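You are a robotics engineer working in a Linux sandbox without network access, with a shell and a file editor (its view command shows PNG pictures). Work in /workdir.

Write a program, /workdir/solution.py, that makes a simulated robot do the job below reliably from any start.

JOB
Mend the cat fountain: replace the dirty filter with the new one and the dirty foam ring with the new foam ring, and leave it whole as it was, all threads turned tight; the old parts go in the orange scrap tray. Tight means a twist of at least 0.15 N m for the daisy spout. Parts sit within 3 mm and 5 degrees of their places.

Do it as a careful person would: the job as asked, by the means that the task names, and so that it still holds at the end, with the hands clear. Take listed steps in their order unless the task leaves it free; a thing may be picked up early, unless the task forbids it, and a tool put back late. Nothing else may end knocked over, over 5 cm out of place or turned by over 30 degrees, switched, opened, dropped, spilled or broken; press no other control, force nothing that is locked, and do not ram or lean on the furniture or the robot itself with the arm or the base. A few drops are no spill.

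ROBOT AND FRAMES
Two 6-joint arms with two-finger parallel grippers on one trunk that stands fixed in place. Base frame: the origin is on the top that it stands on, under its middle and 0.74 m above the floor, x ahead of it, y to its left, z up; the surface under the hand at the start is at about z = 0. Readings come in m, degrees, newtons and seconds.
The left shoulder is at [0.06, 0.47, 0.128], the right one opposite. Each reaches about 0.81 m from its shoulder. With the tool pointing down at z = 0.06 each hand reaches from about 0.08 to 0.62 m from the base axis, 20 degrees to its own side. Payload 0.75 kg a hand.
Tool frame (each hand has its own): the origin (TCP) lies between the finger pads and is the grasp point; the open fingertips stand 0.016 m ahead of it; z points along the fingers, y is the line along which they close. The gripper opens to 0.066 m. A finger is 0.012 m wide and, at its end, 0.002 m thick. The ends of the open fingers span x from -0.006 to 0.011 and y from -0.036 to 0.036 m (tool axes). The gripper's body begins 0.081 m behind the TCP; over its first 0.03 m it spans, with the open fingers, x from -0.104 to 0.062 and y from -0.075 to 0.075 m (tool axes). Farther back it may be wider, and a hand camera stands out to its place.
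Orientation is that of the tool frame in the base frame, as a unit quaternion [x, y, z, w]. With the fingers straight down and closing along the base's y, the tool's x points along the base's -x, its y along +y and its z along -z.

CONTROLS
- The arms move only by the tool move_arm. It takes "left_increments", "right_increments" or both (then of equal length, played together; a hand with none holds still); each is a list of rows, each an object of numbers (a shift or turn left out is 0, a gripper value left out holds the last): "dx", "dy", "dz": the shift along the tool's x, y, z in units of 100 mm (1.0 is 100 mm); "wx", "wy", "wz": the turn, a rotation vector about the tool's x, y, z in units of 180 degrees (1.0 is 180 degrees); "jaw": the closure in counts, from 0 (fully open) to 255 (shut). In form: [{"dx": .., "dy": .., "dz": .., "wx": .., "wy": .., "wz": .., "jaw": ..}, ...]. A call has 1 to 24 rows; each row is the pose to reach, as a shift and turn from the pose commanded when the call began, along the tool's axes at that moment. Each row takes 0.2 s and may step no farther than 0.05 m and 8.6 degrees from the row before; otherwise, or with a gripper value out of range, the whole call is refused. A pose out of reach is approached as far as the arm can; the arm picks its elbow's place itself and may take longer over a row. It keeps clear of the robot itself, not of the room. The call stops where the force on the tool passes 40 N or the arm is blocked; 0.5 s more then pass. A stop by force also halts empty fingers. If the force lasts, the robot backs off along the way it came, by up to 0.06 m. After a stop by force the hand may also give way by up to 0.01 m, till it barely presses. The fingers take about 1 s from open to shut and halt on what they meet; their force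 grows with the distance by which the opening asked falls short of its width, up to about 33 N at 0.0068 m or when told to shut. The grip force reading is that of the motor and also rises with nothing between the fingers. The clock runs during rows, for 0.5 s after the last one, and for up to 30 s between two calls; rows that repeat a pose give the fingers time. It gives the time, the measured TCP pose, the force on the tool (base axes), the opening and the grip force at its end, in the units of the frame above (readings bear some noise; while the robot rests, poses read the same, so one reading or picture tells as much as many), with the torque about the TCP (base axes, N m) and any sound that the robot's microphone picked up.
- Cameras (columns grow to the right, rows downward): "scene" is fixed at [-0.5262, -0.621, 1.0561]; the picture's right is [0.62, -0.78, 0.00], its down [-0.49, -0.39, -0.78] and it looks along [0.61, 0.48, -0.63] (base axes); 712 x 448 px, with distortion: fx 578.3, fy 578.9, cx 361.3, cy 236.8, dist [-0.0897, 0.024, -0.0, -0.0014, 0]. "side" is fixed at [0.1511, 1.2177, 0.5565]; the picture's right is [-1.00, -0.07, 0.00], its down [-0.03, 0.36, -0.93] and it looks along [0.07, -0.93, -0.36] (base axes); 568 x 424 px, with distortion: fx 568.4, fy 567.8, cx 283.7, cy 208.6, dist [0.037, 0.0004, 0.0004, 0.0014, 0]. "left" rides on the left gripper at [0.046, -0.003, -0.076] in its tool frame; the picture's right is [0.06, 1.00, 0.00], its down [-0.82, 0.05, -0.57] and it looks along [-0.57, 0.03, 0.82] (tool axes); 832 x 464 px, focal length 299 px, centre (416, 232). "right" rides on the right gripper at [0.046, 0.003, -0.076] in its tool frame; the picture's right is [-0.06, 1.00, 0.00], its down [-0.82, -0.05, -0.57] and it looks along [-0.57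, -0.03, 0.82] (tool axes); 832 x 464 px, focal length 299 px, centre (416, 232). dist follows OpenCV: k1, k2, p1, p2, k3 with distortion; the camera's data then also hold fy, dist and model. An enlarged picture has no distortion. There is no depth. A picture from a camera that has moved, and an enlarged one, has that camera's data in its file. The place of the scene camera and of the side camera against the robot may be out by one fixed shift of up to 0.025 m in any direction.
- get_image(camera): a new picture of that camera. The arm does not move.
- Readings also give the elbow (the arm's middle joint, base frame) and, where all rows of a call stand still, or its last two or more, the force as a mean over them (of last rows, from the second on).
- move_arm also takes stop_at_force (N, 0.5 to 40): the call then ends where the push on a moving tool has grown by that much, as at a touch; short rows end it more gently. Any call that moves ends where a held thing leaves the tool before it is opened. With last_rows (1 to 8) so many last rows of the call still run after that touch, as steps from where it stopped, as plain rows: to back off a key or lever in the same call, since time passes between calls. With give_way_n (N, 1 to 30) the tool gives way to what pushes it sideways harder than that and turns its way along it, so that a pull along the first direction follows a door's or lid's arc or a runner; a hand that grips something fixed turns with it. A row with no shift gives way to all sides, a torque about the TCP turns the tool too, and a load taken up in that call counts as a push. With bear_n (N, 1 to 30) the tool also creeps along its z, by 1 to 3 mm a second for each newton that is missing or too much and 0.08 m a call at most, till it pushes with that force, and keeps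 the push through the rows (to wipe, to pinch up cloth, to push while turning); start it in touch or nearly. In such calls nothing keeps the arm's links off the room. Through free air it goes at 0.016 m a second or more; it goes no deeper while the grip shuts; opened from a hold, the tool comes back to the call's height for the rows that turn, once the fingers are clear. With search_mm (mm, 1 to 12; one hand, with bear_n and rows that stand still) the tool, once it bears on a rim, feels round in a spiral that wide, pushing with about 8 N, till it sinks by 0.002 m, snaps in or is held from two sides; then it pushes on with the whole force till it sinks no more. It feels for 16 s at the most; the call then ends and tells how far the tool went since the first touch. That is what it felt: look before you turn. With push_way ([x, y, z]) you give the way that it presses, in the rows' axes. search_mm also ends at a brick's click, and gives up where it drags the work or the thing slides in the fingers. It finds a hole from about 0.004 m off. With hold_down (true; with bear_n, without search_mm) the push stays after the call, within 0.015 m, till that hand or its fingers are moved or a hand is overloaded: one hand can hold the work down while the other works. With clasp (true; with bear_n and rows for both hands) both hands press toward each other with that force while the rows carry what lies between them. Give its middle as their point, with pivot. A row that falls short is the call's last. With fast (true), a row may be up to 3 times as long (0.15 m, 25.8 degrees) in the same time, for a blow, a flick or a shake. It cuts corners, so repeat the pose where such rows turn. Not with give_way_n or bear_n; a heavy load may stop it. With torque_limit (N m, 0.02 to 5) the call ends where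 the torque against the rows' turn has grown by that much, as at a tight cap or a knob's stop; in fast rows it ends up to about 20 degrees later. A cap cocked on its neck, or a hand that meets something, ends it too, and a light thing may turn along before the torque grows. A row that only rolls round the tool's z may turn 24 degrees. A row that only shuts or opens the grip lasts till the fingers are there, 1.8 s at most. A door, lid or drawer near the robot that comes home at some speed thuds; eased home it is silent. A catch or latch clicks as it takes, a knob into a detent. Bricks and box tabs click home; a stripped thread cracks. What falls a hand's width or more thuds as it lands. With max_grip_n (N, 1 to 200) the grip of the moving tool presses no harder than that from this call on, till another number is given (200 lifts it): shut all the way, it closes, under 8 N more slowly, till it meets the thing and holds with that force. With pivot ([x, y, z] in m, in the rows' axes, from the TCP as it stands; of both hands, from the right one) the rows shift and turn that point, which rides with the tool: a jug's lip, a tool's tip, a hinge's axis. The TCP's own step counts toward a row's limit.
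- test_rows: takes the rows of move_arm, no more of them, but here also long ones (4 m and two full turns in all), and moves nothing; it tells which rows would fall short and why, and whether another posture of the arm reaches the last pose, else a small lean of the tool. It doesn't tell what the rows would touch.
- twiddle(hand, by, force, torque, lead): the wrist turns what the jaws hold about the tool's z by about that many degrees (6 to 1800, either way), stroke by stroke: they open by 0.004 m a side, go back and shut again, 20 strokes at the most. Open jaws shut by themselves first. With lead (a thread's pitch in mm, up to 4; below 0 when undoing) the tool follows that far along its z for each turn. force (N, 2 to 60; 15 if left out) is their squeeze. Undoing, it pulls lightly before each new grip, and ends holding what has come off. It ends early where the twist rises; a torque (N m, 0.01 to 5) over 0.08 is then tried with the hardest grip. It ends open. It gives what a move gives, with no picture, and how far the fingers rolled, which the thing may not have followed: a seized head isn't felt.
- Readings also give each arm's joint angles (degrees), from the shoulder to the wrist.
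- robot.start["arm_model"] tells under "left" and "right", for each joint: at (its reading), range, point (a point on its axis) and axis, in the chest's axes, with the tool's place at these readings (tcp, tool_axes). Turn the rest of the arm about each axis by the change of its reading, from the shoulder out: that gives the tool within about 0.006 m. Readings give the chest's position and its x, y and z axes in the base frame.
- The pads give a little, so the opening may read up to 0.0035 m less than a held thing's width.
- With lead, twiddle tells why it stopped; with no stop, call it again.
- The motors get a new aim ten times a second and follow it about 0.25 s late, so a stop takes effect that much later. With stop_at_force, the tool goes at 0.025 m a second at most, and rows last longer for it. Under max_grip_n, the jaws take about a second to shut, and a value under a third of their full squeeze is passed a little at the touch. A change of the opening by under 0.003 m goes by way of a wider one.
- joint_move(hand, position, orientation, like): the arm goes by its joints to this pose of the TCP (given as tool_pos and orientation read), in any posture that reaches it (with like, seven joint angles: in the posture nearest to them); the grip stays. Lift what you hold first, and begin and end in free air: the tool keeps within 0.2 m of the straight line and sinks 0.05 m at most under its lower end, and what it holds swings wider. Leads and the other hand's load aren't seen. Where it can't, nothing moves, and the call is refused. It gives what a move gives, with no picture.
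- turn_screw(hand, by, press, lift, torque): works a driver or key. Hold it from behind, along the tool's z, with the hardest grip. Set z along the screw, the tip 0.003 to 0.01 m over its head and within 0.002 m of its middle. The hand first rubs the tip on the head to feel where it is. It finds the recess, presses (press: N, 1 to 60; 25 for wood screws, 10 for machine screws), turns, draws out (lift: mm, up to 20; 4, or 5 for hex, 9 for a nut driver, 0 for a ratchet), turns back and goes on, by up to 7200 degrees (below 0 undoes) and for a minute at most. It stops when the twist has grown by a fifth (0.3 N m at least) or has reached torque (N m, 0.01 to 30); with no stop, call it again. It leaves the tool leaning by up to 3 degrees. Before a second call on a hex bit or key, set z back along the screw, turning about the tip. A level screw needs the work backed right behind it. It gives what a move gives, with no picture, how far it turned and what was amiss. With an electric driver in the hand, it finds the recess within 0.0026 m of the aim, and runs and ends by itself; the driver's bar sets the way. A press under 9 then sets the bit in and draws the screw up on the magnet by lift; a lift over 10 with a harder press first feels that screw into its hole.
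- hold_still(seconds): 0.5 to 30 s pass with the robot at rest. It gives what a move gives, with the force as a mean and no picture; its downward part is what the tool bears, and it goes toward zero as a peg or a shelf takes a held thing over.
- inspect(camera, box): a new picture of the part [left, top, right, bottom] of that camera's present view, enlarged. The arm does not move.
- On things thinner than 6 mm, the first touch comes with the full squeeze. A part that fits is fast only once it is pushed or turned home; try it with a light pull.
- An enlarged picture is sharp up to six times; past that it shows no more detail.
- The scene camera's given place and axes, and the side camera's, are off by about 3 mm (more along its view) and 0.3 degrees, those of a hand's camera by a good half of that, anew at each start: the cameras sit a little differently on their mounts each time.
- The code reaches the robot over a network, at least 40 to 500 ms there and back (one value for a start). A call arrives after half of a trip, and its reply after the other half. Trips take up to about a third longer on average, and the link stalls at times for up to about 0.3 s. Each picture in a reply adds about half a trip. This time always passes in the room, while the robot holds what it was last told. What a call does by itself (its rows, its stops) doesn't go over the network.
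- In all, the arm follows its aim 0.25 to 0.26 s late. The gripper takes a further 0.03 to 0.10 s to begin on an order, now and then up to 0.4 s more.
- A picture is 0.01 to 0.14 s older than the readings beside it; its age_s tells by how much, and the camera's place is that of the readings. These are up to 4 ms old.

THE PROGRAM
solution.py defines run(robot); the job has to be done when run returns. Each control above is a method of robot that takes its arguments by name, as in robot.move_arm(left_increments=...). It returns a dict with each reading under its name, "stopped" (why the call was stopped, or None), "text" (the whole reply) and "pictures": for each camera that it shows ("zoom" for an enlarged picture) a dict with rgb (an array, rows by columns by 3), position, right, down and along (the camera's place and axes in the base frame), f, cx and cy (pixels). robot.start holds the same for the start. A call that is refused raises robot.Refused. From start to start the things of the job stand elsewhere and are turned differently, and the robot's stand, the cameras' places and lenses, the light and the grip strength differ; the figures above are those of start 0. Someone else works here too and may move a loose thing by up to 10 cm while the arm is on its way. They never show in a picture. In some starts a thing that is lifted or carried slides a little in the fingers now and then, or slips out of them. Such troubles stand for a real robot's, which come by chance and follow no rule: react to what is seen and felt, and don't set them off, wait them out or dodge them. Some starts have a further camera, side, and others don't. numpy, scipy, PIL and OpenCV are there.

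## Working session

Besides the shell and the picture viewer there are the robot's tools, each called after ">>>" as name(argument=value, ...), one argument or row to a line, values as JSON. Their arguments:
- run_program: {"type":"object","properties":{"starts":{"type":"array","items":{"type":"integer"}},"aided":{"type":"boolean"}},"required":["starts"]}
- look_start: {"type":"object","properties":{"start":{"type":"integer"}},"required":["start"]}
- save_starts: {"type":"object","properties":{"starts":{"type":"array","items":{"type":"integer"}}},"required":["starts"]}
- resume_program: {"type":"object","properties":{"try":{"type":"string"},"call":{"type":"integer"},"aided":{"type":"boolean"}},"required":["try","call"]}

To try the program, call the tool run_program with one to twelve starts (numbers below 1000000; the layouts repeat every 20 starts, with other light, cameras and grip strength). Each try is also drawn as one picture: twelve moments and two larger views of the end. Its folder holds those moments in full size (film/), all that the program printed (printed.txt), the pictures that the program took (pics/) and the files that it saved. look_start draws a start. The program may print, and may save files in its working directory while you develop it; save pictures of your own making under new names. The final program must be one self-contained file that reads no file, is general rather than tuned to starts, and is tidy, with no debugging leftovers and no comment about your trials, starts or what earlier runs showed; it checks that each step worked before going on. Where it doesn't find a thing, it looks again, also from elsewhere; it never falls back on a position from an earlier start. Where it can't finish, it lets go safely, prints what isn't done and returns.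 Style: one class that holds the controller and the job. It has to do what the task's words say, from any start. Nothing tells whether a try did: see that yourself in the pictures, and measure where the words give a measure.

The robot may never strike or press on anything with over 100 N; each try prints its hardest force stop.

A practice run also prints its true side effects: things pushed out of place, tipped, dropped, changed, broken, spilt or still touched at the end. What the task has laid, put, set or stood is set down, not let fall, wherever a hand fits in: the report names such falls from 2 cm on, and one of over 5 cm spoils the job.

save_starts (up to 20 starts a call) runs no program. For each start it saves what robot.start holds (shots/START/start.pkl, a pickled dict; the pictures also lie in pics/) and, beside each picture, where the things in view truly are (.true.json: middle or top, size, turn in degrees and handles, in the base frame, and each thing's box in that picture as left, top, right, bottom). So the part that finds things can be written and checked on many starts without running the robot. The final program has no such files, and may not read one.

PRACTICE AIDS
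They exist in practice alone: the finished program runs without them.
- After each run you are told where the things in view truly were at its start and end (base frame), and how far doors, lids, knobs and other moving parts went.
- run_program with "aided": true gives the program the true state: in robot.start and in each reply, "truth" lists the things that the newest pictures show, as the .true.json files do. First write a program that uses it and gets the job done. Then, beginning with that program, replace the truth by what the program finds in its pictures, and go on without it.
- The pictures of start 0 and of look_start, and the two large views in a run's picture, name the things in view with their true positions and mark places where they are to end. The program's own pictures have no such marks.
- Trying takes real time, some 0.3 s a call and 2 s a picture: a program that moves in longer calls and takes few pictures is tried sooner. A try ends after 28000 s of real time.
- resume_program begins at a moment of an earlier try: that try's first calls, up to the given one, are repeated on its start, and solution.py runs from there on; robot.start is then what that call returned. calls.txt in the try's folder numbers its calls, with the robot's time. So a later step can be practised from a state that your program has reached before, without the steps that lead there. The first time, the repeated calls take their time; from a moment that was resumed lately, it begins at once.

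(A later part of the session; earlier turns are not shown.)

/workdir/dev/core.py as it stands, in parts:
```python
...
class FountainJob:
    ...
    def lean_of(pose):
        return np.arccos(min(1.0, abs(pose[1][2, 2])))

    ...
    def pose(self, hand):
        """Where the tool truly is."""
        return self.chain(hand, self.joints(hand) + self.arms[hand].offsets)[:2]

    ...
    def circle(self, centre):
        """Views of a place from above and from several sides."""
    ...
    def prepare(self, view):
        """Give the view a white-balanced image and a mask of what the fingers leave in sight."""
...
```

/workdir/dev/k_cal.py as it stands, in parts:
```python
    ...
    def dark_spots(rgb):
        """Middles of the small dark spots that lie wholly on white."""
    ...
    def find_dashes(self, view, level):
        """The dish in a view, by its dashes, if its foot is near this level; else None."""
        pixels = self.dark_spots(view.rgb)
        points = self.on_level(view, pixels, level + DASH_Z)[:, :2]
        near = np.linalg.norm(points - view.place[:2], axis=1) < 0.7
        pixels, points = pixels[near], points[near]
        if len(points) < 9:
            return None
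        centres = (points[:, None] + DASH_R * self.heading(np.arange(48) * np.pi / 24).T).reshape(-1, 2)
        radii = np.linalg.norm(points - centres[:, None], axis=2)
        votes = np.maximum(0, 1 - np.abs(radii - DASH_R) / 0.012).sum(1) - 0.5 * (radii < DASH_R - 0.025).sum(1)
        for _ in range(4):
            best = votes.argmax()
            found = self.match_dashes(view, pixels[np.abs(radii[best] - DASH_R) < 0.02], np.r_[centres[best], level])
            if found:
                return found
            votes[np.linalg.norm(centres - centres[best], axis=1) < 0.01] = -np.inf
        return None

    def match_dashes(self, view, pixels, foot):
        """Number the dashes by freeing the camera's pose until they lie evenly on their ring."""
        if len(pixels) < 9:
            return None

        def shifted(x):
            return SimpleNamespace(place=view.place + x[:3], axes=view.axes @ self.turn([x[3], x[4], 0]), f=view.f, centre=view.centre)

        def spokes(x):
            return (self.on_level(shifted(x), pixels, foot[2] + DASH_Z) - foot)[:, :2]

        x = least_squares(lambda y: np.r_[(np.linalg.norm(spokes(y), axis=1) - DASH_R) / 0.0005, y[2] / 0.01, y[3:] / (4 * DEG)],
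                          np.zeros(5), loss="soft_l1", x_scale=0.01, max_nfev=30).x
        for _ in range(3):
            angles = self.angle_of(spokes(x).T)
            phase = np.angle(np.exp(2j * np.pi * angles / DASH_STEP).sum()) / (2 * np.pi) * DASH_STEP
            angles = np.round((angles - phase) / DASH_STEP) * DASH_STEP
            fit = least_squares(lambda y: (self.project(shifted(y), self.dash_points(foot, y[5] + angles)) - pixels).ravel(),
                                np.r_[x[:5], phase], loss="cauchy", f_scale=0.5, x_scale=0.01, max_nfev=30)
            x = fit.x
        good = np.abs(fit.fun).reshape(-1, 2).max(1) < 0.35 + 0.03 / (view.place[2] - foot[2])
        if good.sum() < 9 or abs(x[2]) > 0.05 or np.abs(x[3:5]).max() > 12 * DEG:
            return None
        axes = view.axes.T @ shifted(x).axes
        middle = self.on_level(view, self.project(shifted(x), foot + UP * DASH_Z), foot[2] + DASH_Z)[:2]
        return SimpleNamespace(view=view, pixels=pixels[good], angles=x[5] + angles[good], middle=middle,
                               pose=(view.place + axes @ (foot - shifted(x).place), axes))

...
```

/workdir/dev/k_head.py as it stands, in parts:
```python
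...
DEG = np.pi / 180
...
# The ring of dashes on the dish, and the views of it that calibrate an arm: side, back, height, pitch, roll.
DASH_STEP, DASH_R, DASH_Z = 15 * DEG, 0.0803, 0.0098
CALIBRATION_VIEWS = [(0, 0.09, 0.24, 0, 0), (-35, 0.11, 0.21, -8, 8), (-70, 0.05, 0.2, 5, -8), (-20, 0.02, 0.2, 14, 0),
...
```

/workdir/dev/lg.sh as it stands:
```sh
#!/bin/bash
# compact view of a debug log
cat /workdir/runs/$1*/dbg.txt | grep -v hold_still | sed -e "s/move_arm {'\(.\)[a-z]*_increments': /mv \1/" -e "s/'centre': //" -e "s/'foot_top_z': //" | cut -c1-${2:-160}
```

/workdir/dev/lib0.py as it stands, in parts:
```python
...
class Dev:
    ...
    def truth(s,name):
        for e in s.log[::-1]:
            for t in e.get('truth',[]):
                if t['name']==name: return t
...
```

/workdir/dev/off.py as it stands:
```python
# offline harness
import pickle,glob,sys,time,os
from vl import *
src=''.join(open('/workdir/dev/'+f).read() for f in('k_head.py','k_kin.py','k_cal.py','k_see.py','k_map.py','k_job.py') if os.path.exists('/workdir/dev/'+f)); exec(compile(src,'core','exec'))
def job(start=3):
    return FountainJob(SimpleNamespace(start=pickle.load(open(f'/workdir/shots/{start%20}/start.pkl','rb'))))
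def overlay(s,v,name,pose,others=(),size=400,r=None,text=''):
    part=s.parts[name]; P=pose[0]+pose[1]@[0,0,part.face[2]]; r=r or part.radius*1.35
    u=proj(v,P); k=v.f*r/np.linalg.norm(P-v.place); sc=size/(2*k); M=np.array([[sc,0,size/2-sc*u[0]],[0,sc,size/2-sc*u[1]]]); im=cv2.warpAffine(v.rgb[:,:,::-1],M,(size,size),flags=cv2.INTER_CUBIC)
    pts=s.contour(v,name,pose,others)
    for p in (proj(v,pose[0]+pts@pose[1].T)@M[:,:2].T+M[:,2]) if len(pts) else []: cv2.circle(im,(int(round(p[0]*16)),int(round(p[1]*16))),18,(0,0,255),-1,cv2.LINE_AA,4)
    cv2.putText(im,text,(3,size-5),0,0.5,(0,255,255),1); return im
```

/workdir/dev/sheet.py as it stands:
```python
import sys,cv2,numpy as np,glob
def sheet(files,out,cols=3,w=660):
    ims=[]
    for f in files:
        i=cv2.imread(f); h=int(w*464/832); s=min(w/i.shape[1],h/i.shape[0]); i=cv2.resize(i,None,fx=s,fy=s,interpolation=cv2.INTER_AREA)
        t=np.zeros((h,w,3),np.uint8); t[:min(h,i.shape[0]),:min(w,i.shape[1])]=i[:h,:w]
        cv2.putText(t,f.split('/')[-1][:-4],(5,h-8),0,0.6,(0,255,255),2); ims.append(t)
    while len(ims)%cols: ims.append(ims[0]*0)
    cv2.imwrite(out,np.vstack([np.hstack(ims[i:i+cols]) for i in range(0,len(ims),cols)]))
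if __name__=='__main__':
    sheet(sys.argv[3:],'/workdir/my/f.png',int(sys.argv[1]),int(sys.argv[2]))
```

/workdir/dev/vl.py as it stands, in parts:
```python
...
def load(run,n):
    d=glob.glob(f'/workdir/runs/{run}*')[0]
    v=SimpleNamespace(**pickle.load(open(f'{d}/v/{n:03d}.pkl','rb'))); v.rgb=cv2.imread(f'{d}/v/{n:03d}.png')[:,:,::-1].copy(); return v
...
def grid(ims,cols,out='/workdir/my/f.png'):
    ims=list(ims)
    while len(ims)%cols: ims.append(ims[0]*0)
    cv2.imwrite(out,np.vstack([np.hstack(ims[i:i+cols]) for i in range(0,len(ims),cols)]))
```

```bash
cd /workdir/dev; ./lg.sh 019_start3 210 | awk '/@ STEP 1/{f=1} f' | head -130
```

```text
@ STEP 1 take off the daisy spout #78 t=128 cpu=23
> pick left daisy spout t=128
> approach left daisy spout t=128
#79 t=142 mv l2, 'max_grip_n': 200} p [202.6 161.5 177.2] tilt [0.4 0.3] yaw -65 F [0.9, 0.2, -3.4] Mz 0.02 gap 66.1 0.0 
  easiest left daisy spout [231.  95. 136.] yaw -65 z [ 0.  0. -1.] crowd 0.00
#80 t=143 mv l5} p [232.5  96.4 168.4] tilt [0.2 0.9] yaw -65 F [-5.1, 11.5, -3.9] Mz -0.05 gap 66.1 0.0 
#82 look left
  dashes (13, [231.1, 96.2, 64.2], '0.1')
  ~ see True daisy spout [231.1  96.1  82. ] lean 0.0 err [-6.9  2.1  0. ] true tilt 0 yaw -87.0
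#83 t=146 mv l2, 'max_grip_n': 200} p [232.5  95.9 168.5] tilt [0.3 0.8] yaw -65 F [-3.8, 10.2, -2.5] Mz -0.05 gap 66.1 0.0 
#84 t=148 mv l8} p [232.7  96.8 163.8] tilt [0.3 1.1] yaw -66 F [1.7, -1.8, 0.0] Mz -0.04 gap 66.1 0.0 
#85 t=150 mv l8} p [230.4  96.  168.1] tilt [-0.   0.5] yaw -65 F [-0.2, 3.1, -5.8] Mz -0.02 gap 66.1 0.1 
#86 t=153 mv l8} p [230.9  96.  170.3] tilt [0.  0.2] yaw -65 F [2.1, -2.3, -2.4] Mz 0.01 gap 66.1 0.1 
#87 t=154 mv l2} p [230.8  94.9 165.4] tilt [ 0.  -0.5] yaw -65 F [1.1, -3.8, 4.4] Mz 0.01 gap 66.1 0.1 
#88 t=155 mv l2} p [230.4  96.3 157. ] tilt [-0.1 -0. ] yaw -66 F [-0.7, -1.7, 5.5] Mz 0.03 gap 66.1 0.1 
#89 t=156 mv l2} p [230.7  96.  147.7] tilt [-0.1 -0. ] yaw -66 F [-1.5, -1.4, 6.1] Mz 0.01 gap 66.1 0.0 
#90 t=157 mv l2} p [231.7  95.8 140.2] tilt [ 0.1 -0.1] yaw -66 F [0.4, -0.8, 5.1] Mz -0.04 gap 66.1 0.0 
#91 t=158 mv l1} p [231.3  96.4 135.8] tilt [-0.   0.1] yaw -65 F [1.1, -2.0, 5.4] Mz -0.04 gap 66.1 0.0 
  glide True [ 0.2  0.3 -0.2]
> unscrew left t=158
#92 t=163 mv l24} p [230.4  96.9 132.3] tilt [-0.3  0.3] yaw -214 F [0.9, -1.3, 2.9] Mz -0.01 gap 66.1 0.1 
#93 t=164 mv l3} p [230.3  97.  132.2] tilt [-0.3  0.3] yaw -233 F [-1.3, 2.4, 0.5] Mz -0.01 gap 66.1 0.1 
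#94 t=166 mv l2, 'max_grip_n': 20} p [230.6  97.6 131.9] tilt [-0.3  0.5] yaw -233 F [3.1, -4.7, 6.9] Mz -0.04 gap 52.7 19.7 
#95 t=167 mv l1} p [230.7  97.6 131.8] tilt [-0.1  0.3] yaw -233 F [2.4, -6.4, 14.5] Mz 0.0 gap 52.7 20.0 
#96 t=169 mv l5} p [230.2  97.1 131.9] tilt [-0.   0.2] yaw -214 F [1.7, -4.6, 12.0] Mz -0.1 gap 52.7 19.2 
#97 t=170 mv l1} p [230.1  97.1 132. ] tilt [-0.   0.1] yaw -213 F [2.7, -4.0, -0.7] Mz 0.0 gap 52.5 19.3 
#98 t=175 mv l24} p [232.2  96.8 133. ] tilt [ 0.5 -0.1] yaw -71 F [3.9, -4.7, -2.5] Mz -0.04 gap 52.5 18.9 
#99 t=180 mv l24} p [232.  100.1 134.4] tilt [0.1 0.6] yaw 73 F [-0.4, 4.2, -1.2] Mz -0.02 gap 52.5 18.9 
#100 t=182 mv l4} p [230.9 100.3 134.7] tilt [-0.   0.7] yaw -264 F [1.9, 0.4, 2.1] Mz -0.05 gap 52.5 18.8 
#101 t=183 mv l2, 'max_grip_n': 200} p [231.   99.  134.6] tilt [-0.1  0.4] yaw -264 F [-0.6, 0.8, -1.1] Mz -0.07 gap 66.0 0.0 
#102 t=188 mv l24} p [230.7  97.7 135.3] tilt [ 0.1 -0. ] yaw -59 F [1.8, -5.1, 0.8] Mz 0.0 gap 66.0 0.1 
#103 t=194 mv l24} p [230.3  97.3 135.4] tilt [ 0.  -0.1] yaw -214 F [-1.5, 2.2, -3.7] Mz 0.05 gap 66.0 0.1 
#104 t=195 mv l3} p [230.9  97.6 135.5] tilt [0.2 0.1] yaw -233 F [-1.6, 3.7, -2.9] Mz 0.02 gap 66.0 0.1 
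#105 t=197 mv l2, 'max_grip_n': 20} p [231.1  97.8 135.7] tilt [0.2 0.1] yaw -233 F [1.4, 2.0, -0.5] Mz 0.06 gap 52.5 18.9 
#106 t=198 mv l1} p [231.1  97.9 135.7] tilt [0.2 0.1] yaw -233 F [-1.0, 1.6, -1.6] Mz 0.03 gap 52.5 19.2 
#107 t=199 mv l5} p [231.2  97.9 135.8] tilt [0.2 0. ] yaw -214 F [1.3, -2.8, -0.6] Mz -0.06 gap 52.5 19.4 
#108 t=200 mv l1} p [231.2  97.9 135.8] tilt [0.2 0. ] yaw -213 F [0.6, -2.3, 0.5] Mz -0.08 gap 52.5 18.8 
#109 t=206 mv l24} p [231.2  98.2 136.7] tilt [ 0.3 -0.1] yaw -71 F [1.1, -3.0, -0.1] Mz -0.04 gap 52.5 19.5 
#110 t=211 mv l24} p [231.3  98.  137.9] tilt [ 0.4 -0. ] yaw 73 F [2.2, -5.1, 1.6] Mz -0.08 gap 52.4 18.7 
#111 t=212 mv l4} p [231.4  97.9 138.1] tilt [0.4 0. ] yaw -263 F [2.0, -2.6, -1.0] Mz -0.04 gap 52.4 19.1 
#112 t=214 mv l2, 'max_grip_n': 200} p [231.3  97.8 138.2] tilt [0.2 0. ] yaw -263 F [-0.2, 1.3, -3.0] Mz 0.01 gap 65.9 0.1 
#113 t=219 mv l24} p [231.5  97.8 139. ] tilt [ 0.3 -0.1] yaw -58 F [-0.5, 0.7, -1.3] Mz 0.04 gap 65.9 0.1 
#114 t=225 mv l24} p [231.7  98.  139.2] tilt [ 0.3 -0.3] yaw -214 F [-0.1, -0.1, -1.0] Mz 0.05 gap 65.9 0.0 
#115 t=226 mv l3} p [232.   98.2 139.3] tilt [ 0.5 -0.1] yaw -233 F [-2.1, 3.3, -2.8] Mz 0.04 gap 65.9 0.1 
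#116 t=228 mv l2, 'max_grip_n': 20} p [231.5  97.9 139.5] tilt [ 0.3 -0.1] yaw -233 F [0.2, 0.1, 0.7] Mz 0.01 gap 53.2 19.2 
#117 t=228 mv l1} p [231.5  97.9 139.5] tilt [ 0.3 -0.1] yaw -233 F [-1.2, 2.6, -0.4] Mz -0.01 gap 53.2 19.7 
#118 t=230 mv l5} p [231.5  97.9 139.5] tilt [ 0.4 -0.2] yaw -214 F [0.9, -2.8, 0.2] Mz -0.06 gap 53.2 19.1 
#119 t=231 mv l1} p [231.5  97.9 139.5] tilt [ 0.4 -0.2] yaw -214 F [0.5, -2.9, -1.5] Mz -0.06 gap 53.2 19.1 
#120 t=236 mv l24} p [231.2  98.2 140.5] tilt [ 0.6 -0.2] yaw -70 F [2.6, -5.2, -0.2] Mz -0.01 gap 53.3 19.4 
#121 t=242 mv l24} p [231.   98.2 141.4] tilt [ 0.5 -0.2] yaw 73 F [0.2, -1.8, -3.4] Mz -0.03 gap 52.8 19.0 
#122 t=243 mv l4} p [231.2  98.2 141.6] tilt [ 0.6 -0.1] yaw -263 F [2.1, -3.8, 1.1] Mz -0.03 gap 52.8 19.1 
#123 t=244 mv l2, 'max_grip_n': 200} p [231.   98.  141.7] tilt [ 0.5 -0.2] yaw -263 F [-1.4, 2.3, -3.9] Mz 0.02 gap 66.1 0.2 
#124 t=250 mv l24} p [231.6  97.7 142.4] tilt [ 0.6 -0.4] yaw -58 F [2.3, -3.7, 0.4] Mz 0.01 gap 66.1 0.0 
#125 t=255 mv l24} p [231.5  98.5 143. ] tilt [ 0.5 -0.2] yaw -213 F [-2.6, 5.4, -4.4] Mz 0.05 gap 66.1 0.1 
#126 t=256 mv l3} p [232.   98.1 143. ] tilt [ 0.6 -0.3] yaw -233 F [-0.1, 0.2, -1.4] Mz 0.04 gap 66.1 0.1 
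#127 t=258 mv l2, 'max_grip_n': 20} p [231.6  98.1 143.2] tilt [ 0.5 -0.3] yaw -233 F [-0.4, 0.9, -0.6] Mz 0.01 gap 54.4 19.3 
#128 t=259 mv l1} p [231.6  98.1 143.2] tilt [ 0.5 -0.3] yaw -233 F [-0.1, 2.9, -3.1] Mz 0.04 gap 54.4 19.5 
#129 t=261 mv l5} p [231.8  98.3 143.3] tilt [ 0.6 -0.3] yaw -214 F [0.8, -1.3, 0.6] Mz -0.02 gap 54.4 19.2 
#130 t=262 mv l1} p [231.8  98.3 143.3] tilt [ 0.5 -0.3] yaw -214 F [-0.2, -2.4, 0.1] Mz -0.03 gap 54.4 19.2 
#131 t=267 mv l24} p [231.5  98.8 144. ] tilt [ 0.6 -0.4] yaw -71 F [1.4, -2.8, 0.2] Mz -0.05 gap 54.4 18.9 
#132 t=272 mv l24} p [231.2  98.9 144.5] tilt [ 0.7 -0.2] yaw 73 F [0.0, -2.7, 0.3] Mz -0.02 gap 54.4 18.9 
#133 t=274 mv l4} p [231.2  98.8 144.7] tilt [ 0.7 -0.3] yaw -264 F [-0.3, -1.4, -0.5] Mz -0.02 gap 54.4 18.8 
#134 t=275 mv l1} p [230.9  99.3 149.2] tilt [ 0.6 -0.6] yaw -263 F [1.5, -3.6, -4.2] Mz 0.0 gap 54.4 19.3 
#135 t=276 mv l1} p [231.3  99.1 151.1] tilt [ 0.7 -0.5] yaw -264 F [-3.3, 6.8, -1.5] Mz 0.04 gap 54.4 19.2 
#136 t=277 mv l1} p [231.5  99.  152.6] tilt [ 0.9 -0.1] yaw -264 F [-5.3, 12.0, -4.2] Mz -0.01 gap 54.4 19.3 
  glide True [ 0.4  0.1 -0.1]
#138 look left
  dashes None
#139 t=279 mv l1} p [231.5  99.2 148.4] tilt [ 0.7 -0.4] yaw -264 F [-1.1, -2.1, 4.7] Mz -0.04 gap 54.4 19.0 
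#140 t=280 mv l1} p [231.8  98.7 146.8] tilt [ 0.6 -0.3] yaw -264 F [-5.0, 12.3, -4.8] Mz -0.02 gap 54.4 19.3 
#141 t=281 mv l1} p [231.5  98.7 144.5] tilt [ 0.8 -0.3] yaw -263 F [8.3, -12.0, 0.4] Mz -0.01 gap 54.3 18.9 
  glide True [ 0.3 -0.1 -0.2]
#142 t=281 mv l1} p [231.8  98.8 144.3] tilt [ 0.9 -0.2] yaw -263 F [-2.0, 3.4, -2.9] Mz -0.01 gap 54.2 18.1 
#143 t=283 mv l2, 'max_grip_n': 200} p [231.7  98.6 144.3] tilt [ 1.  -0.3] yaw -263 F [-0.1, 0.4, -2.5] Mz 0.01 gap 65.9 0.0 
#144 t=288 mv l24} p [231.7  98.6 145.1] tilt [ 1.  -0.3] yaw -59 F [2.0, -2.7, 0.7] Mz 0.03 gap 65.9 0.0 
#145 t=294 mv l24} p [231.6  98.6 145.3] tilt [ 0.9 -0.3] yaw -214 F [2.4, -3.2, 1.0] Mz 0.02 gap 65.9 0.1 
#146 t=295 mv l3} p [231.4  98.9 145.4] tilt [ 0.9 -0.3] yaw -234 F [-2.3, 4.1, -3.2] Mz 0.02 gap 65.9 0.0 
#147 t=296 mv l2, 'max_grip_n': 20} p [231.4  98.8 145.6] tilt [ 0.9 -0.3] yaw -234 F [-0.3, 1.2, 0.1] Mz 0.0 gap 54.1 19.3 
#148 t=297 mv l1} p [231.6  98.8 145.7] tilt [ 1.  -0.3] yaw -234 F [-0.3, 3.1, -3.2] Mz 0.01 gap 54.1 19.6 
#149 t=299 mv l5} p [231.7  98.8 145.8] tilt [ 0.9 -0.3] yaw -214 F [0.3, -3.4, 0.6] Mz -0.01 gap 54.1 18.7 
#150 t=300 mv l1} p [231.8  98.8 145.8] tilt [ 0.9 -0.3] yaw -214 F [0.1, 0.8, -1.6] Mz -0.05 gap 54.1 19.3 
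#151 t=305 mv l24} p [230.7  99.3 146.2] tilt [ 0.9 -0.1] yaw -71 F [-1.6, 3.3, -3.2] Mz -0.01 gap 54.1 19.7 
#152 t=310 mv l24} p [231.3  98.8 147.4] tilt [ 1.1 -0.2] yaw 72 F [0.5, -1.9, -0.9] Mz -0.05 gap 54.1 19.3 
#153 t=312 mv l4} p [231.1  99.2 147.7] tilt [ 1.1 -0.1] yaw -264 F [-1.9, 4.0, -3.4] Mz -0.05 gap 54.1 19.5 
#154 t=313 mv l1} p [231.3  99.7 149.4] tilt [1.1 0.2] yaw -264 F [0.0, -0.3, -7.6] Mz -0.02 gap 54.1 18.7 
#155 t=314 mv l1} p [231.2  99.1 153. ] tilt [ 1.1 -0.1] yaw -264 F [-0.2, -0.4, -7.4] Mz 0.0 gap 54.1 18.5 
#156 t=314 mv l1} p [230.9  99.2 155.6] tilt [ 1.1 -0.1] yaw -264 F [-0.3, -1.2, -7.3] Mz -0.04 gap 54.1 19.2 
  glide True [-0.3 -0.1 -0.1]
#158 look left
  dashes None
#159 t=317 mv l1} p [231.1  98.7 155.1] tilt [ 1.  -0.3] yaw -264 F [0.6, -1.9, 4.4] Mz 0.02 gap 54.1 18.5 
#160 t=318 mv l1} p [230.8  99.3 150.7] tilt [ 1.  -0.3] yaw -264 F [1.3, -1.4, 5.6] Mz 0.02 gap 54.1 18.3 
#161 t=318 mv l1} p [231.3  99.5 147.7] tilt [1.2 0.1] yaw -264 F [1.4, -1.4, 4.8] Mz 0.0 gap 54.1 19.5 
  glide True [0.1 0.3 0. ]
#162 t=319 mv l1} p [231.3  99.5 147.7] tilt [1.3 0.2] yaw -264 F [-1.1, 3.1, -3.2] Mz 0.0 gap 54.1 19.6 
#163 t=320 mv l2, 'max_grip_n': 200} p [230.9  99.2 147.9] tilt [1.1 0. ] yaw -264 F [-1.6, 2.7, -3.4] Mz -0.01 gap 66.1 0.1 
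#164 t=326 mv l24} p [230.8  99.5 148.6] tilt [1.1 0.1] yaw -59 F [-2.5, 5.7, -3.4] Mz 0.03 gap 66.1 0.0 
#165 t=331 mv l24} p [230.6  99.  149.4] tilt [ 1.2 -0. ] yaw -214 F [-1.1, 1.0, -1.8] Mz -0.02 gap 66.1 0.0 
#166 t=332 mv l3} p [230.7  99.  149.5] tilt [1.2 0.1] yaw -234 F [0.0, -2.6, 0.1] Mz 0.0 gap 66.1 0.0 
#167 t=334 mv l2, 'max_grip_n': 20} p [231.1  99.1 149.4] tilt [1.4 0.1] yaw -234 F [4.1, -3.9, 2.2] Mz -0.04 gap 54.2 19.6 
#168 t=335 mv l1} p [231.1  99.1 149.5] tilt [1.4 0.1] yaw -234 F [2.3, -1.7, -0.6] Mz -0.04 gap 54.2 18.6 
#169 t=337 mv l5} p [230.7 100.1 149.7] tilt [1.3 0.4] yaw -214 F [-1.4, 3.2, -2.6] Mz -0.05 gap 53.5 19.1 
#170 t=338 mv l1} p [230.7 100.1 149.8] tilt [1.4 0.4] yaw -214 F [3.3, -6.0, 1.1] Mz 0.0 gap 53.5 18.9 
#171 t=343 mv l24} p [228.6 100.7 150.6] tilt [1.  0.7] yaw -71 F [-5.2, 9.2, -6.0] Mz -0.04 gap 53.5 18.9 
#172 t=349 mv l24} p [229.5  99.8 151.5] tilt [1.2 0.5] yaw 72 F [-0.9, 0.9, -3.3] Mz -0.01 gap 53.5 18.4 
#173 t=350 mv l4} p [229.9  99.9 151.7] tilt [1.2 0.6] yaw -265 F [0.3, -1.2, -2.6] Mz -0.03 gap 53.5 18.6 
#174 t=351 mv l1} p [229.7 100.  154.5] tilt [1.2 0.8] yaw -264 F [-0.2, -0.8, -8.6] Mz 0.0 gap 53.5 18.7 
#175 t=352 mv l1} p [230.  100.1 157. ] tilt [1.  0.7] yaw -264 F [0.5, -1.8, -7.2] Mz 0.0 gap 53.5 19.2 
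#176 t=353 mv l1} p [230.   99.6 159.5] tilt [1.  0.7] yaw -264 F [0.4, -1.2, -7.0] Mz 0.0 gap 53.5 18.5 
  glide True [ 0.  -0.3 -0.2]
#178 look left
  dashes None
#179 t=355 mv l1} p [230.4  99.  157.5] tilt [1.2 0.4] yaw -265 F [0.8, -0.9, 5.4] Mz 0.01 gap 53.5 19.3 
#180 t=356 mv l1} p [230.1  99.3 153.7] tilt [1.2 0.4] yaw -265 F [1.8, -0.7, 6.1] Mz -0.03 gap 53.5 18.7 
#181 t=357 mv l1} p [229.7  99.7 151.3] tilt [1.2 0.4] yaw -265 F [1.2, -1.3, 4.8] Mz -0.01 gap 53.5 18.3 
  glide True [-0.2 -0.2 -0.4]
#182 t=358 mv l1} p [229.7  99.8 151.2] tilt [1.2 0.4] yaw -265 F [1.9, -2.0, -2.4] Mz 0.02 gap 53.5 18.5 
#183 t=359 mv l2, 'max_grip_n': 200} p [229.9  99.9 151.3] tilt [1.2 0.6] yaw -265 F [1.9, -1.2, -2.7] Mz 0.02 gap 66.1 0.1 
#184 t=364 mv l24} p [229.4  99.9 151.7] tilt [1.2 0.4] yaw -59 F [-0.2, -0.5, -0.9] Mz 0.05 gap 66.1 0.1 
#185 t=370 mv l24} p [229.6 100.  152.2] tilt [1.2 0.6] yaw -214 F [0.3, -0.8, -0.9] Mz 0.06 gap 66.1 0.0 
#186 t=371 mv l3} p [229.8 100.1 152.3] tilt [1.2 0.6] yaw -234 F [1.2, -0.9, -1.6] Mz 0.0 gap 66.1 0.1 
#187 t=373 mv l2, 'max_grip_n': 20} p [230.2 100.3 152.3] tilt [1.4 0.5] yaw -234 F [2.2, -4.7, 0.7] Mz 0.02 gap 53.1 18.8 
#188 t=374 mv l1} p [230.2 100.4 152.3] tilt [1.4 0.5] yaw -234 F [0.0, -1.1, 0.5] Mz 0.06 gap 53.1 19.0 
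#189 t=375 mv l5} p [230.2 100.4 152.4] tilt [1.4 0.5] yaw -215 F [1.4, -3.6, 0.6] Mz -0.02 gap 53.1 19.1 
#190 t=376 mv l1} p [230.2 100.4 152.4] tilt [1.4 0.5] yaw -214 F [1.7, -3.4, 0.2] Mz -0.01 gap 53.1 18.7 
#191 t=382 mv l24} p [228.  100.9 153.1] tilt [1.3 0.8] yaw -72 F [-0.8, -0.4, -1.0] Mz -0.04 gap 53.1 18.5 
#192 t=387 mv l24} p [228.7  99.9 154.3] tilt [1.4 0.4] yaw 72 F [2.0, -6.7, 1.4] Mz -0.02 gap 53.1 19.0 
#193 t=388 mv l4} p [229.  100.2 154.6] tilt [1.5 0.5] yaw -264 F [1.9, -5.6, 0.2] Mz -0.04 gap 53.1 18.8 
#194 t=389 mv l1} p [228.8 100.8 157.5] tilt [1.6 0.7] yaw -264 F [0.8, -2.9, -8.7] Mz 0.02 gap 53.1 19.0 
#195 t=390 mv l1} p [228.5 100.6 160.6] tilt [1.6 0.5] yaw -264 F [1.3, -3.1, -7.4] Mz 0.01 gap 53.1 18.4 
```

View /workdir/runs/019_start3/film.png

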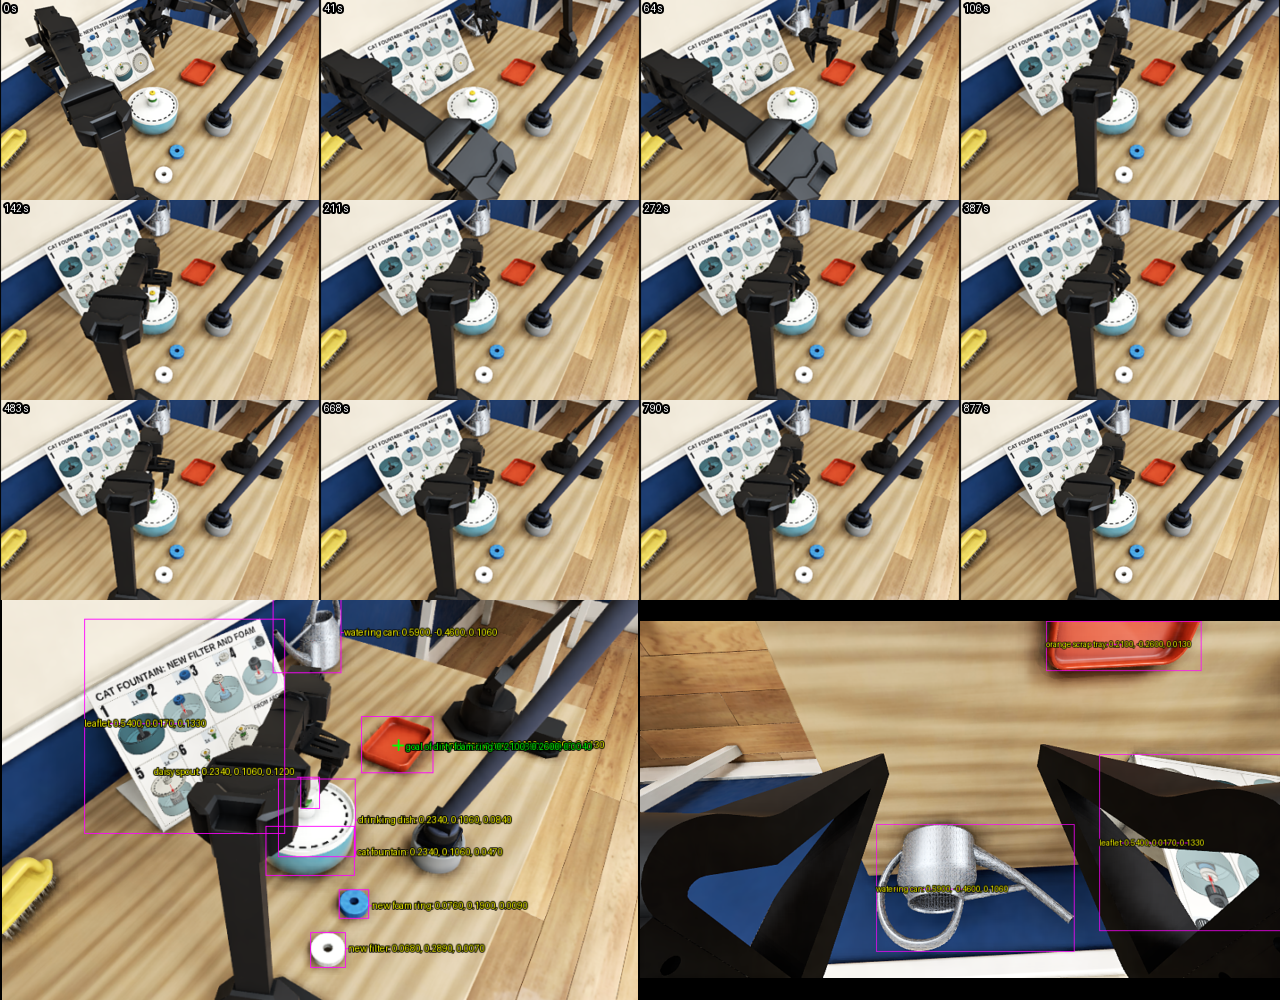

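```bash
cd /workdir/dev; python3 - <<'E'
from vl import *
import os
for f in sorted(glob.glob('/workdir/runs/019_start3/v/*.pkl')):
    n=int(os.path.basename(f)[:-4])
    if n<75: continue
    t=pickle.load(open(f,'rb'))['truth']
    print(n,[(t[k]['centre'],t[k]['yaw'],t[k]['tilt']) for k in('cat fountain','drinking dish','daisy spout')])
E
./lg.sh 019_start3 170 | grep -v '^#' | awk '/@ STEP 1/{f=1} f' | head -90; python3 sheet.py 2 640 /workdir/runs/019_start3/v/{082,138,158,178}.png
```

```text
75 [([0.238, 0.094, 0.047], -87.0, 0), ([0.238, 0.094, 0.084], -87.0, 0), ([0.238, 0.094, 0.111], -87.0, 0)]
78 [([0.238, 0.094, 0.047], -87.0, 0), ([0.238, 0.094, 0.084], -87.0, 0), ([0.238, 0.094, 0.111], -87.0, 0)]
82 [([0.238, 0.094, 0.047], -87.0, 0), ([0.238, 0.094, 0.084], -87.0, 0), ([0.238, 0.094, 0.111], -87.0, 0)]
138 [([0.238, 0.096, 0.047], -86.0, 0), ([0.238, 0.096, 0.084], -86.0, 0), ([0.238, 0.097, 0.129], 150.0, 2)]
158 [([0.238, 0.097, 0.047], -85.0, 0), ([0.238, 0.097, 0.084], -85.0, 0), ([0.238, 0.097, 0.131], 119.0, 0)]
178 [([0.237, 0.098, 0.047], -76.0, 0), ([0.237, 0.099, 0.084], -76.0, 0), ([0.237, 0.099, 0.131], 81.0, 1)]
198 [([0.237, 0.098, 0.047], -76.0, 0), ([0.237, 0.099, 0.084], -76.0, 0), ([0.236, 0.099, 0.131], 50.0, 1)]
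218 [([0.235, 0.1, 0.047], -133.0, 0), ([0.235, 0.101, 0.084], -133.0, 0), ([0.236, 0.1, 0.128], 19.0, 1)]
238 [([0.233, 0.102, 0.047], 27.0, 0), ([0.233, 0.102, 0.084], 27.0, 0), ([0.232, 0.101, 0.13], -11.0, 2)]
250 [([0.233, 0.102, 0.047], 27.0, 0), ([0.233, 0.102, 0.084], 27.0, 0), ([0.233, 0.102, 0.12], -11.0, 0)]
253 [([0.233, 0.102, 0.047], 27.0, 0), ([0.233, 0.102, 0.084], 27.0, 0), ([0.233, 0.102, 0.12], -11.0, 0)]
256 [([0.233, 0.102, 0.047], 27.0, 0), ([0.233, 0.102, 0.084], 27.0, 0), ([0.233, 0.102, 0.12], -11.0, 0)]
259 [([0.233, 0.102, 0.047], 27.0, 0), ([0.233, 0.102, 0.084], 27.0, 0), ([0.233, 0.102, 0.12], -11.0, 0)]
262 [([0.233, 0.102, 0.047], 27.0, 0), ([0.233, 0.102, 0.084], 27.0, 0), ([0.233, 0.102, 0.12], -11.0, 0)]
265 [([0.233, 0.102, 0.047], 27.0, 0), ([0.233, 0.102, 0.084], 27.0, 0), ([0.233, 0.102, 0.12], -11.0, 0)]
268 [([0.233, 0.102, 0.047], 27.0, 0), ([0.233, 0.102, 0.084], 27.0, 0), ([0.233, 0.102, 0.12], -11.0, 0)]
271 [([0.233, 0.102, 0.047], 27.0, 0), ([0.233, 0.102, 0.084], 27.0, 0), ([0.233, 0.102, 0.12], -11.0, 0)]
276 [([0.233, 0.102, 0.047], 27.0, 0), ([0.233, 0.102, 0.084], 27.0, 0), ([0.233, 0.102, 0.12], -11.0, 0)]
279 [([0.233, 0.102, 0.047], 27.0, 0), ([0.233, 0.102, 0.084], 27.0, 0), ([0.233, 0.102, 0.12], -11.0, 0)]
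282 [([0.233, 0.102, 0.047], 27.0, 0), ([0.233, 0.102, 0.084], 27.0, 0), ([0.233, 0.102, 0.12], -11.0, 0)]
285 [([0.233, 0.102, 0.047], 27.0, 0), ([0.233, 0.102, 0.084], 27.0, 0), ([0.233, 0.102, 0.12], -11.0, 0)]
288 [([0.233, 0.102, 0.047], 27.0, 0), ([0.233, 0.102, 0.084], 27.0, 0), ([0.233, 0.102, 0.12], -11.0, 0)]
291 [([0.233, 0.102, 0.047], 27.0, 0), ([0.233, 0.102, 0.084], 27.0, 0), ([0.233, 0.102, 0.12], -11.0, 0)]
294 [([0.233, 0.102, 0.047], 27.0, 0), ([0.233, 0.102, 0.084], 27.0, 0), ([0.233, 0.102, 0.12], -11.0, 0)]
297 [([0.233, 0.102, 0.047], 27.0, 0), ([0.233, 0.102, 0.084], 27.0, 0), ([0.233, 0.102, 0.12], -11.0, 0)]
302 [([0.233, 0.102, 0.047], 27.0, 0), ([0.233, 0.102, 0.084], 27.0, 0), ([0.233, 0.102, 0.12], -11.0, 0)]
305 [([0.233, 0.102, 0.047], 27.0, 0), ([0.233, 0.102, 0.084], 27.0, 0), ([0.233, 0.102, 0.12], -11.0, 0)]
308 [([0.233, 0.102, 0.047], 27.0, 0), ([0.233, 0.102, 0.084], 27.0, 0), ([0.233, 0.102, 0.12], -11.0, 0)]
364 [([0.234, 0.102, 0.047], 72.0, 0), ([0.235, 0.102, 0.084], 71.0, 0), ([0.235, 0.101, 0.133], -129.0, 2)]
385 [([0.234, 0.102, 0.047], 72.0, 0), ([0.235, 0.102, 0.084], 71.0, 0), ([0.234, 0.102, 0.131], -159.0, 1)]
406 [([0.234, 0.102, 0.047], 72.0, 0), ([0.234, 0.102, 0.084], 71.0, 0), ([0.234, 0.101, 0.133], 170.0, 1)]
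426 [([0.234, 0.102, 0.047], 72.0, 0), ([0.235, 0.103, 0.084], 71.0, 0), ([0.234, 0.103, 0.132], 141.0, 1)]
446 [([0.234, 0.106, 0.047], -137.0, 0), ([0.234, 0.106, 0.084], -138.0, 0), ([0.234, 0.105, 0.13], 110.0, 3)]
466 [([0.234, 0.106, 0.047], -137.0, 0), ([0.234, 0.106, 0.084], -138.0, 0), ([0.233, 0.106, 0.132], 80.0, 2)]
@ STEP 1 take off the daisy spout #78 t=128 cpu=23
> pick left daisy spout t=128
> approach left daisy spout t=128
  easiest left daisy spout [231.  95. 136.] yaw -65 z [ 0.  0. -1.] crowd 0.00
  dashes (13, [231.1, 96.2, 64.2], '0.1')
  ~ see True daisy spout [231.1  96.1  82. ] lean 0.0 err [-6.9  2.1  0. ] true tilt 0 yaw -87.0
  glide True [ 0.2  0.3 -0.2]
> unscrew left t=158
  glide True [ 0.4  0.1 -0.1]
  dashes None
  glide True [ 0.3 -0.1 -0.2]
  glide True [-0.3 -0.1 -0.1]
  dashes None
  glide True [0.1 0.3 0. ]
  glide True [ 0.  -0.3 -0.2]
  dashes None
  glide True [-0.2 -0.2 -0.4]
  glide True [0.4 0.5 0.4]
  dashes None
  glide True [0.  0.2 0.7]
  glide True [ 0.2  0.  -1. ]
  dashes None
  glide True [-0.1  0.   0.1]
  glide True [-0.3 -0.3  0.6]
  dashes None
  glide True [ 1.6  0.9 -0.9]
@ TROUBLE in unscrew #243 Trouble('the spout does not come off')
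@ RETRY
> pick left daisy spout t=475
> approach left daisy spout t=475
  easiest left daisy spout [231.  96. 136.] yaw -65 z [ 0.  0. -1.] crowd 0.00
  dashes None
  dashes None
  ~ see False daisy spout [231.1  96.1  82. ] lean 0.0 err [-1.9 -5.9 -9. ] true tilt 0 yaw -11.0
> search daisy spout t=484
  dashes (15, [225.5, 104.1, 64.1], '0.1')
  ~ see True daisy spout [225.5 104.1  82. ] lean 0.0 err [-7.5  2.1 -9. ] true tilt 0 yaw -11.0
  easiest left daisy spout [226. 104. 136.] yaw -66 z [ 0.  0. -1.] crowd 0.00
  dashes None
  dashes None
  ~ see False daisy spout [225.5 104.1  82. ] lean 0.0 err [-7.5  2.1 -9. ] true tilt 0 yaw -11.0
> search daisy spout t=491
  dashes (14, [225.6, 104.4, 64.1], '0.1')
  ~ see True daisy spout [225.6 104.4  82. ] lean 0.0 err [-7.4  2.4 -9. ] true tilt 0 yaw -11.0
  easiest left daisy spout [226. 104. 136.] yaw -66 z [ 0.  0. -1.] crowd 0.00
  dashes None
  dashes None
  ~ see False daisy spout [225.6 104.4  82. ] lean 0.0 err [-7.4  2.4 -9. ] true tilt 0 yaw -11.0
> search daisy spout t=497
  dashes (14, [225.4, 104.6, 64.0], '0.1')
  ~ see True daisy spout [225.4 104.6  82. ] lean 0.0 err [-7.6  2.6 -9. ] true tilt 0 yaw -11.0
  easiest left daisy spout [225. 105. 136.] yaw -66 z [ 0.  0. -1.] crowd 0.00
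  dashes None
  dashes None
  ~ see False daisy spout [225.4 104.6  82. ] lean 0.0 err [-7.6  2.6 -9. ] true tilt 0 yaw -11.0
> search daisy spout t=503
  dashes (14, [225.5, 104.4, 64.1], '0.1')
  ~ see True daisy spout [225.5 104.3  82. ] lean 0.0 err [-7.5  2.3 -9. ] true tilt 0 yaw -11.0
@ TROUBLE in approach #271 Trouble('the daisy spout does not stay in one place')
@ RETRY
> pick left daisy spout t=508
> approach left daisy spout t=508
  easiest left daisy spout [226. 104. 136.] yaw -66 z [ 0.  0. -1.] crowd 0.00
  dashes None
  dashes None
  ~ see False daisy spout [225.5 104.3  82. ] lean 0.0 err [-7.5  2.3 -9. ] true tilt 0 yaw -11.0
> search daisy spout t=512
  dashes (14, [225.7, 104.4, 64.2], '0.1')
  ~ see True daisy spout [225.7 104.3  82. ] lean 0.0 err [-7.3  2.3 -9. ] true tilt 0 yaw -11.0
  easiest left daisy spout [226. 104. 136.] yaw -66 z [ 0.  0. -1.] crowd 0.00
  dashes None
  dashes None
  ~ see False daisy spout [225.7 104.3  82. ] lean 0.0 err [-7.3  2.3 -9. ] true tilt 0 yaw -11.0
> search daisy spout t=518
  dashes (14, [225.6, 104.3, 64.1], '0.0')
  ~ see True daisy spout [225.7 104.3  82. ] lean 0.0 err [-7.3  2.3 -9. ] true tilt 0 yaw -11.0
  easiest left daisy spout [226. 104. 136.] yaw -66 z [ 0.  0. -1.] crowd 0.00
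  dashes None
  dashes None
  ~ see False daisy spout [225.7 104.3  82. ] lean 0.0 err [-7.3  2.3 -9. ] true tilt 0 yaw -11.0
> search daisy spout t=524
  dashes (14, [225.6, 104.4, 64.2], '0.1')
  ~ see True daisy spout [225.6 104.3  82. ] lean 0.0 err [-7.4  2.3 -9. ] true tilt 0 yaw -11.0
  easiest left daisy spout [226. 104. 136.] yaw -66 z [ 0.  0. -1.] crowd 0.00
  dashes None
  dashes None
  ~ see False daisy spout [225.6 104.3  82. ] lean 0.0 err [-7.4  2.3 -9. ] true tilt 0 yaw -11.0
> search daisy spout t=530
  dashes (14, [225.5, 104.4, 64.0], '0.0')
  ~ see True daisy spout [225.5 104.3  82. ] lean 0.0 err [-7.5  2.3 -9. ] true tilt 0 yaw -11.0
```

View /workdir/my/f.png

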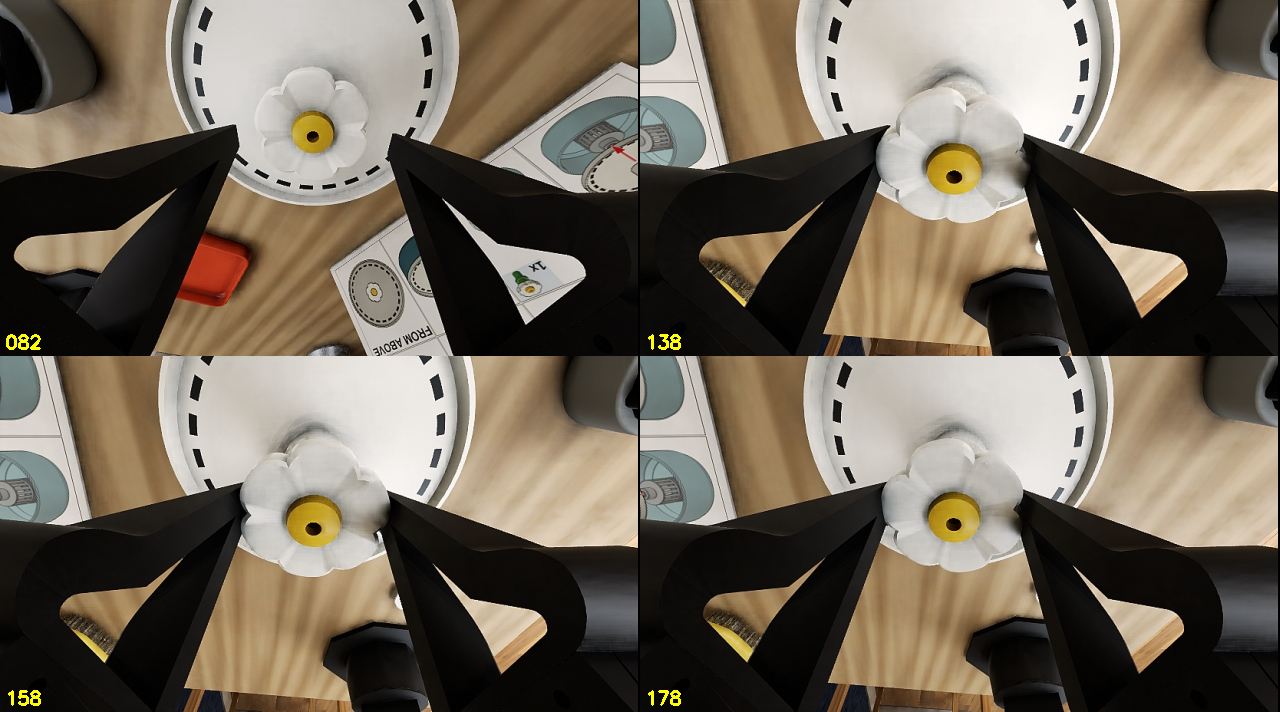

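```bash
cd /workdir/dev; cat > sub.py <<'E'
def sub(f,a,b,n=1):
    f='/workdir/dev/'+f; t=open(f).read(); assert t.count(a)==n,(f,a,t.count(a)); open(f,'w').write(t.replace(a,b))
def between(f,a,b,new):
    f='/workdir/dev/'+f; t=open(f).read(); i=t.index(a); j=t.index(b,i) if b else len(t); open(f,'w').write(t[:i]+new+t[j:])
E
python3 - <<'E'
from off import *
for st in (3,6):
  s=job(st)
  for h,a in s.arms.items():
    d=a.tcp-a.points[5]; print(h,np.linalg.norm(np.cross(d,a.axes[5])),np.linalg.norm(np.cross(a.tool[:,2],a.axes[5])))
E
python3 - <<'E'
from sub import *
sub('k_cal.py',"        if len(points) < 9:\n","        if len(points) < FEWEST_DASHES:\n")
sub('k_cal.py',"        if len(pixels) < 9:\n","        if len(pixels) < FEWEST_DASHES:\n")
sub('k_cal.py',"good.sum() < 9 or","good.sum() < FEWEST_DASHES or")
sub('k_head.py',"DASH_STEP, DASH_R, DASH_Z = 15 * DEG, 0.0803, 0.0098","DASH_STEP, DASH_R, DASH_Z, FEWEST_DASHES = 15 * DEG, 0.0803, 0.0098, 6")
E
python3 - <<'E'
from off import *
s=job(3); s.__dict__.update(pickle.load(open('/workdir/runs/019_start3/ck78.pkl','rb')))
for n in(82,138,158,178,198,218,238,250,256,364,385):
    v=s.prepare(load('019',n)); f=s.find_dashes(v,0.064); print(n,len(s.dark_spots(v.rgb)),f and (len(f.pixels),f.pose[0]*1e3,f.middle*1e3,s.lean_of(f.pose)/DEG),v.truth['drinking dish']['centre'])
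E
```

```text
left 9.481674497231567e-05 0.0007991171745277094
right 6.832261856520307e-05 0.0008070129956506145
left 4.016713463370215e-06 0.0008084379253030622
right 0.00011519274142701638 0.0008149546660924714
82 41 (13, array([231.0975,  96.1745,  64.1967]), array([231.1195,  96.1457]), np.float64(0.11226372354361494)) [0.238, 0.094, 0.084]
138 17 (7, array([231.626 ,  99.0908,  63.8113]), array([231.5405,  99.0073]), np.float64(0.5535968598719513)) [0.238, 0.096, 0.084]
158 19 (7, array([231.88  ,  99.7185,  64.1086]), array([231.7905,  99.7272]), np.float64(0.5279605994427352)) [0.238, 0.097, 0.084]
178 19 (7, array([230.1461, 101.8107,  64.0076]), array([230.068 , 101.7488]), np.float64(0.5904404415606426)) [0.237, 0.099, 0.084]
198 20 None [0.237, 0.099, 0.084]
218 20 (8, array([228.939 , 103.6884,  63.7017]), array([228.8647, 103.5811]), np.float64(0.4897442438871977)) [0.235, 0.101, 0.084]
238 21 (6, array([226.5559, 104.6427,  64.0305]), array([226.4878, 104.6257]), np.float64(0.4241128545021478)) [0.233, 0.102, 0.084]
250 40 None [0.233, 0.102, 0.084]
256 41 None [0.233, 0.102, 0.084]
364 16 (7, array([228.3692, 104.5276,  63.7498]), array([228.2863, 104.4167]), np.float64(0.561380733992142)) [0.235, 0.102, 0.084]
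385 17 (6, array([228.4155, 104.5683,  63.9152]), array([228.3295, 104.53  ]), np.float64(0.5192687691841076)) [0.235, 0.102, 0.084]
```

```bash
cd /workdir/dev; python3 - <<'E'
from off import *
s=job(3); s.__dict__.update(pickle.load(open('/workdir/runs/019_start3/ck78.pkl','rb')))
ims=[]
for n in(198,250,238,385):
    v=s.prepare(load('019',n)); im=v.rgb[:,:,::-1].copy()
    for p in s.dark_spots(v.rgb): cv2.circle(im,tuple(int(x) for x in p),3,(0,0,255),-1)
    ims.append(cv2.resize(im,None,fx=.8,fy=.8))
grid(ims,2)
E
```

```text
(no output)
```

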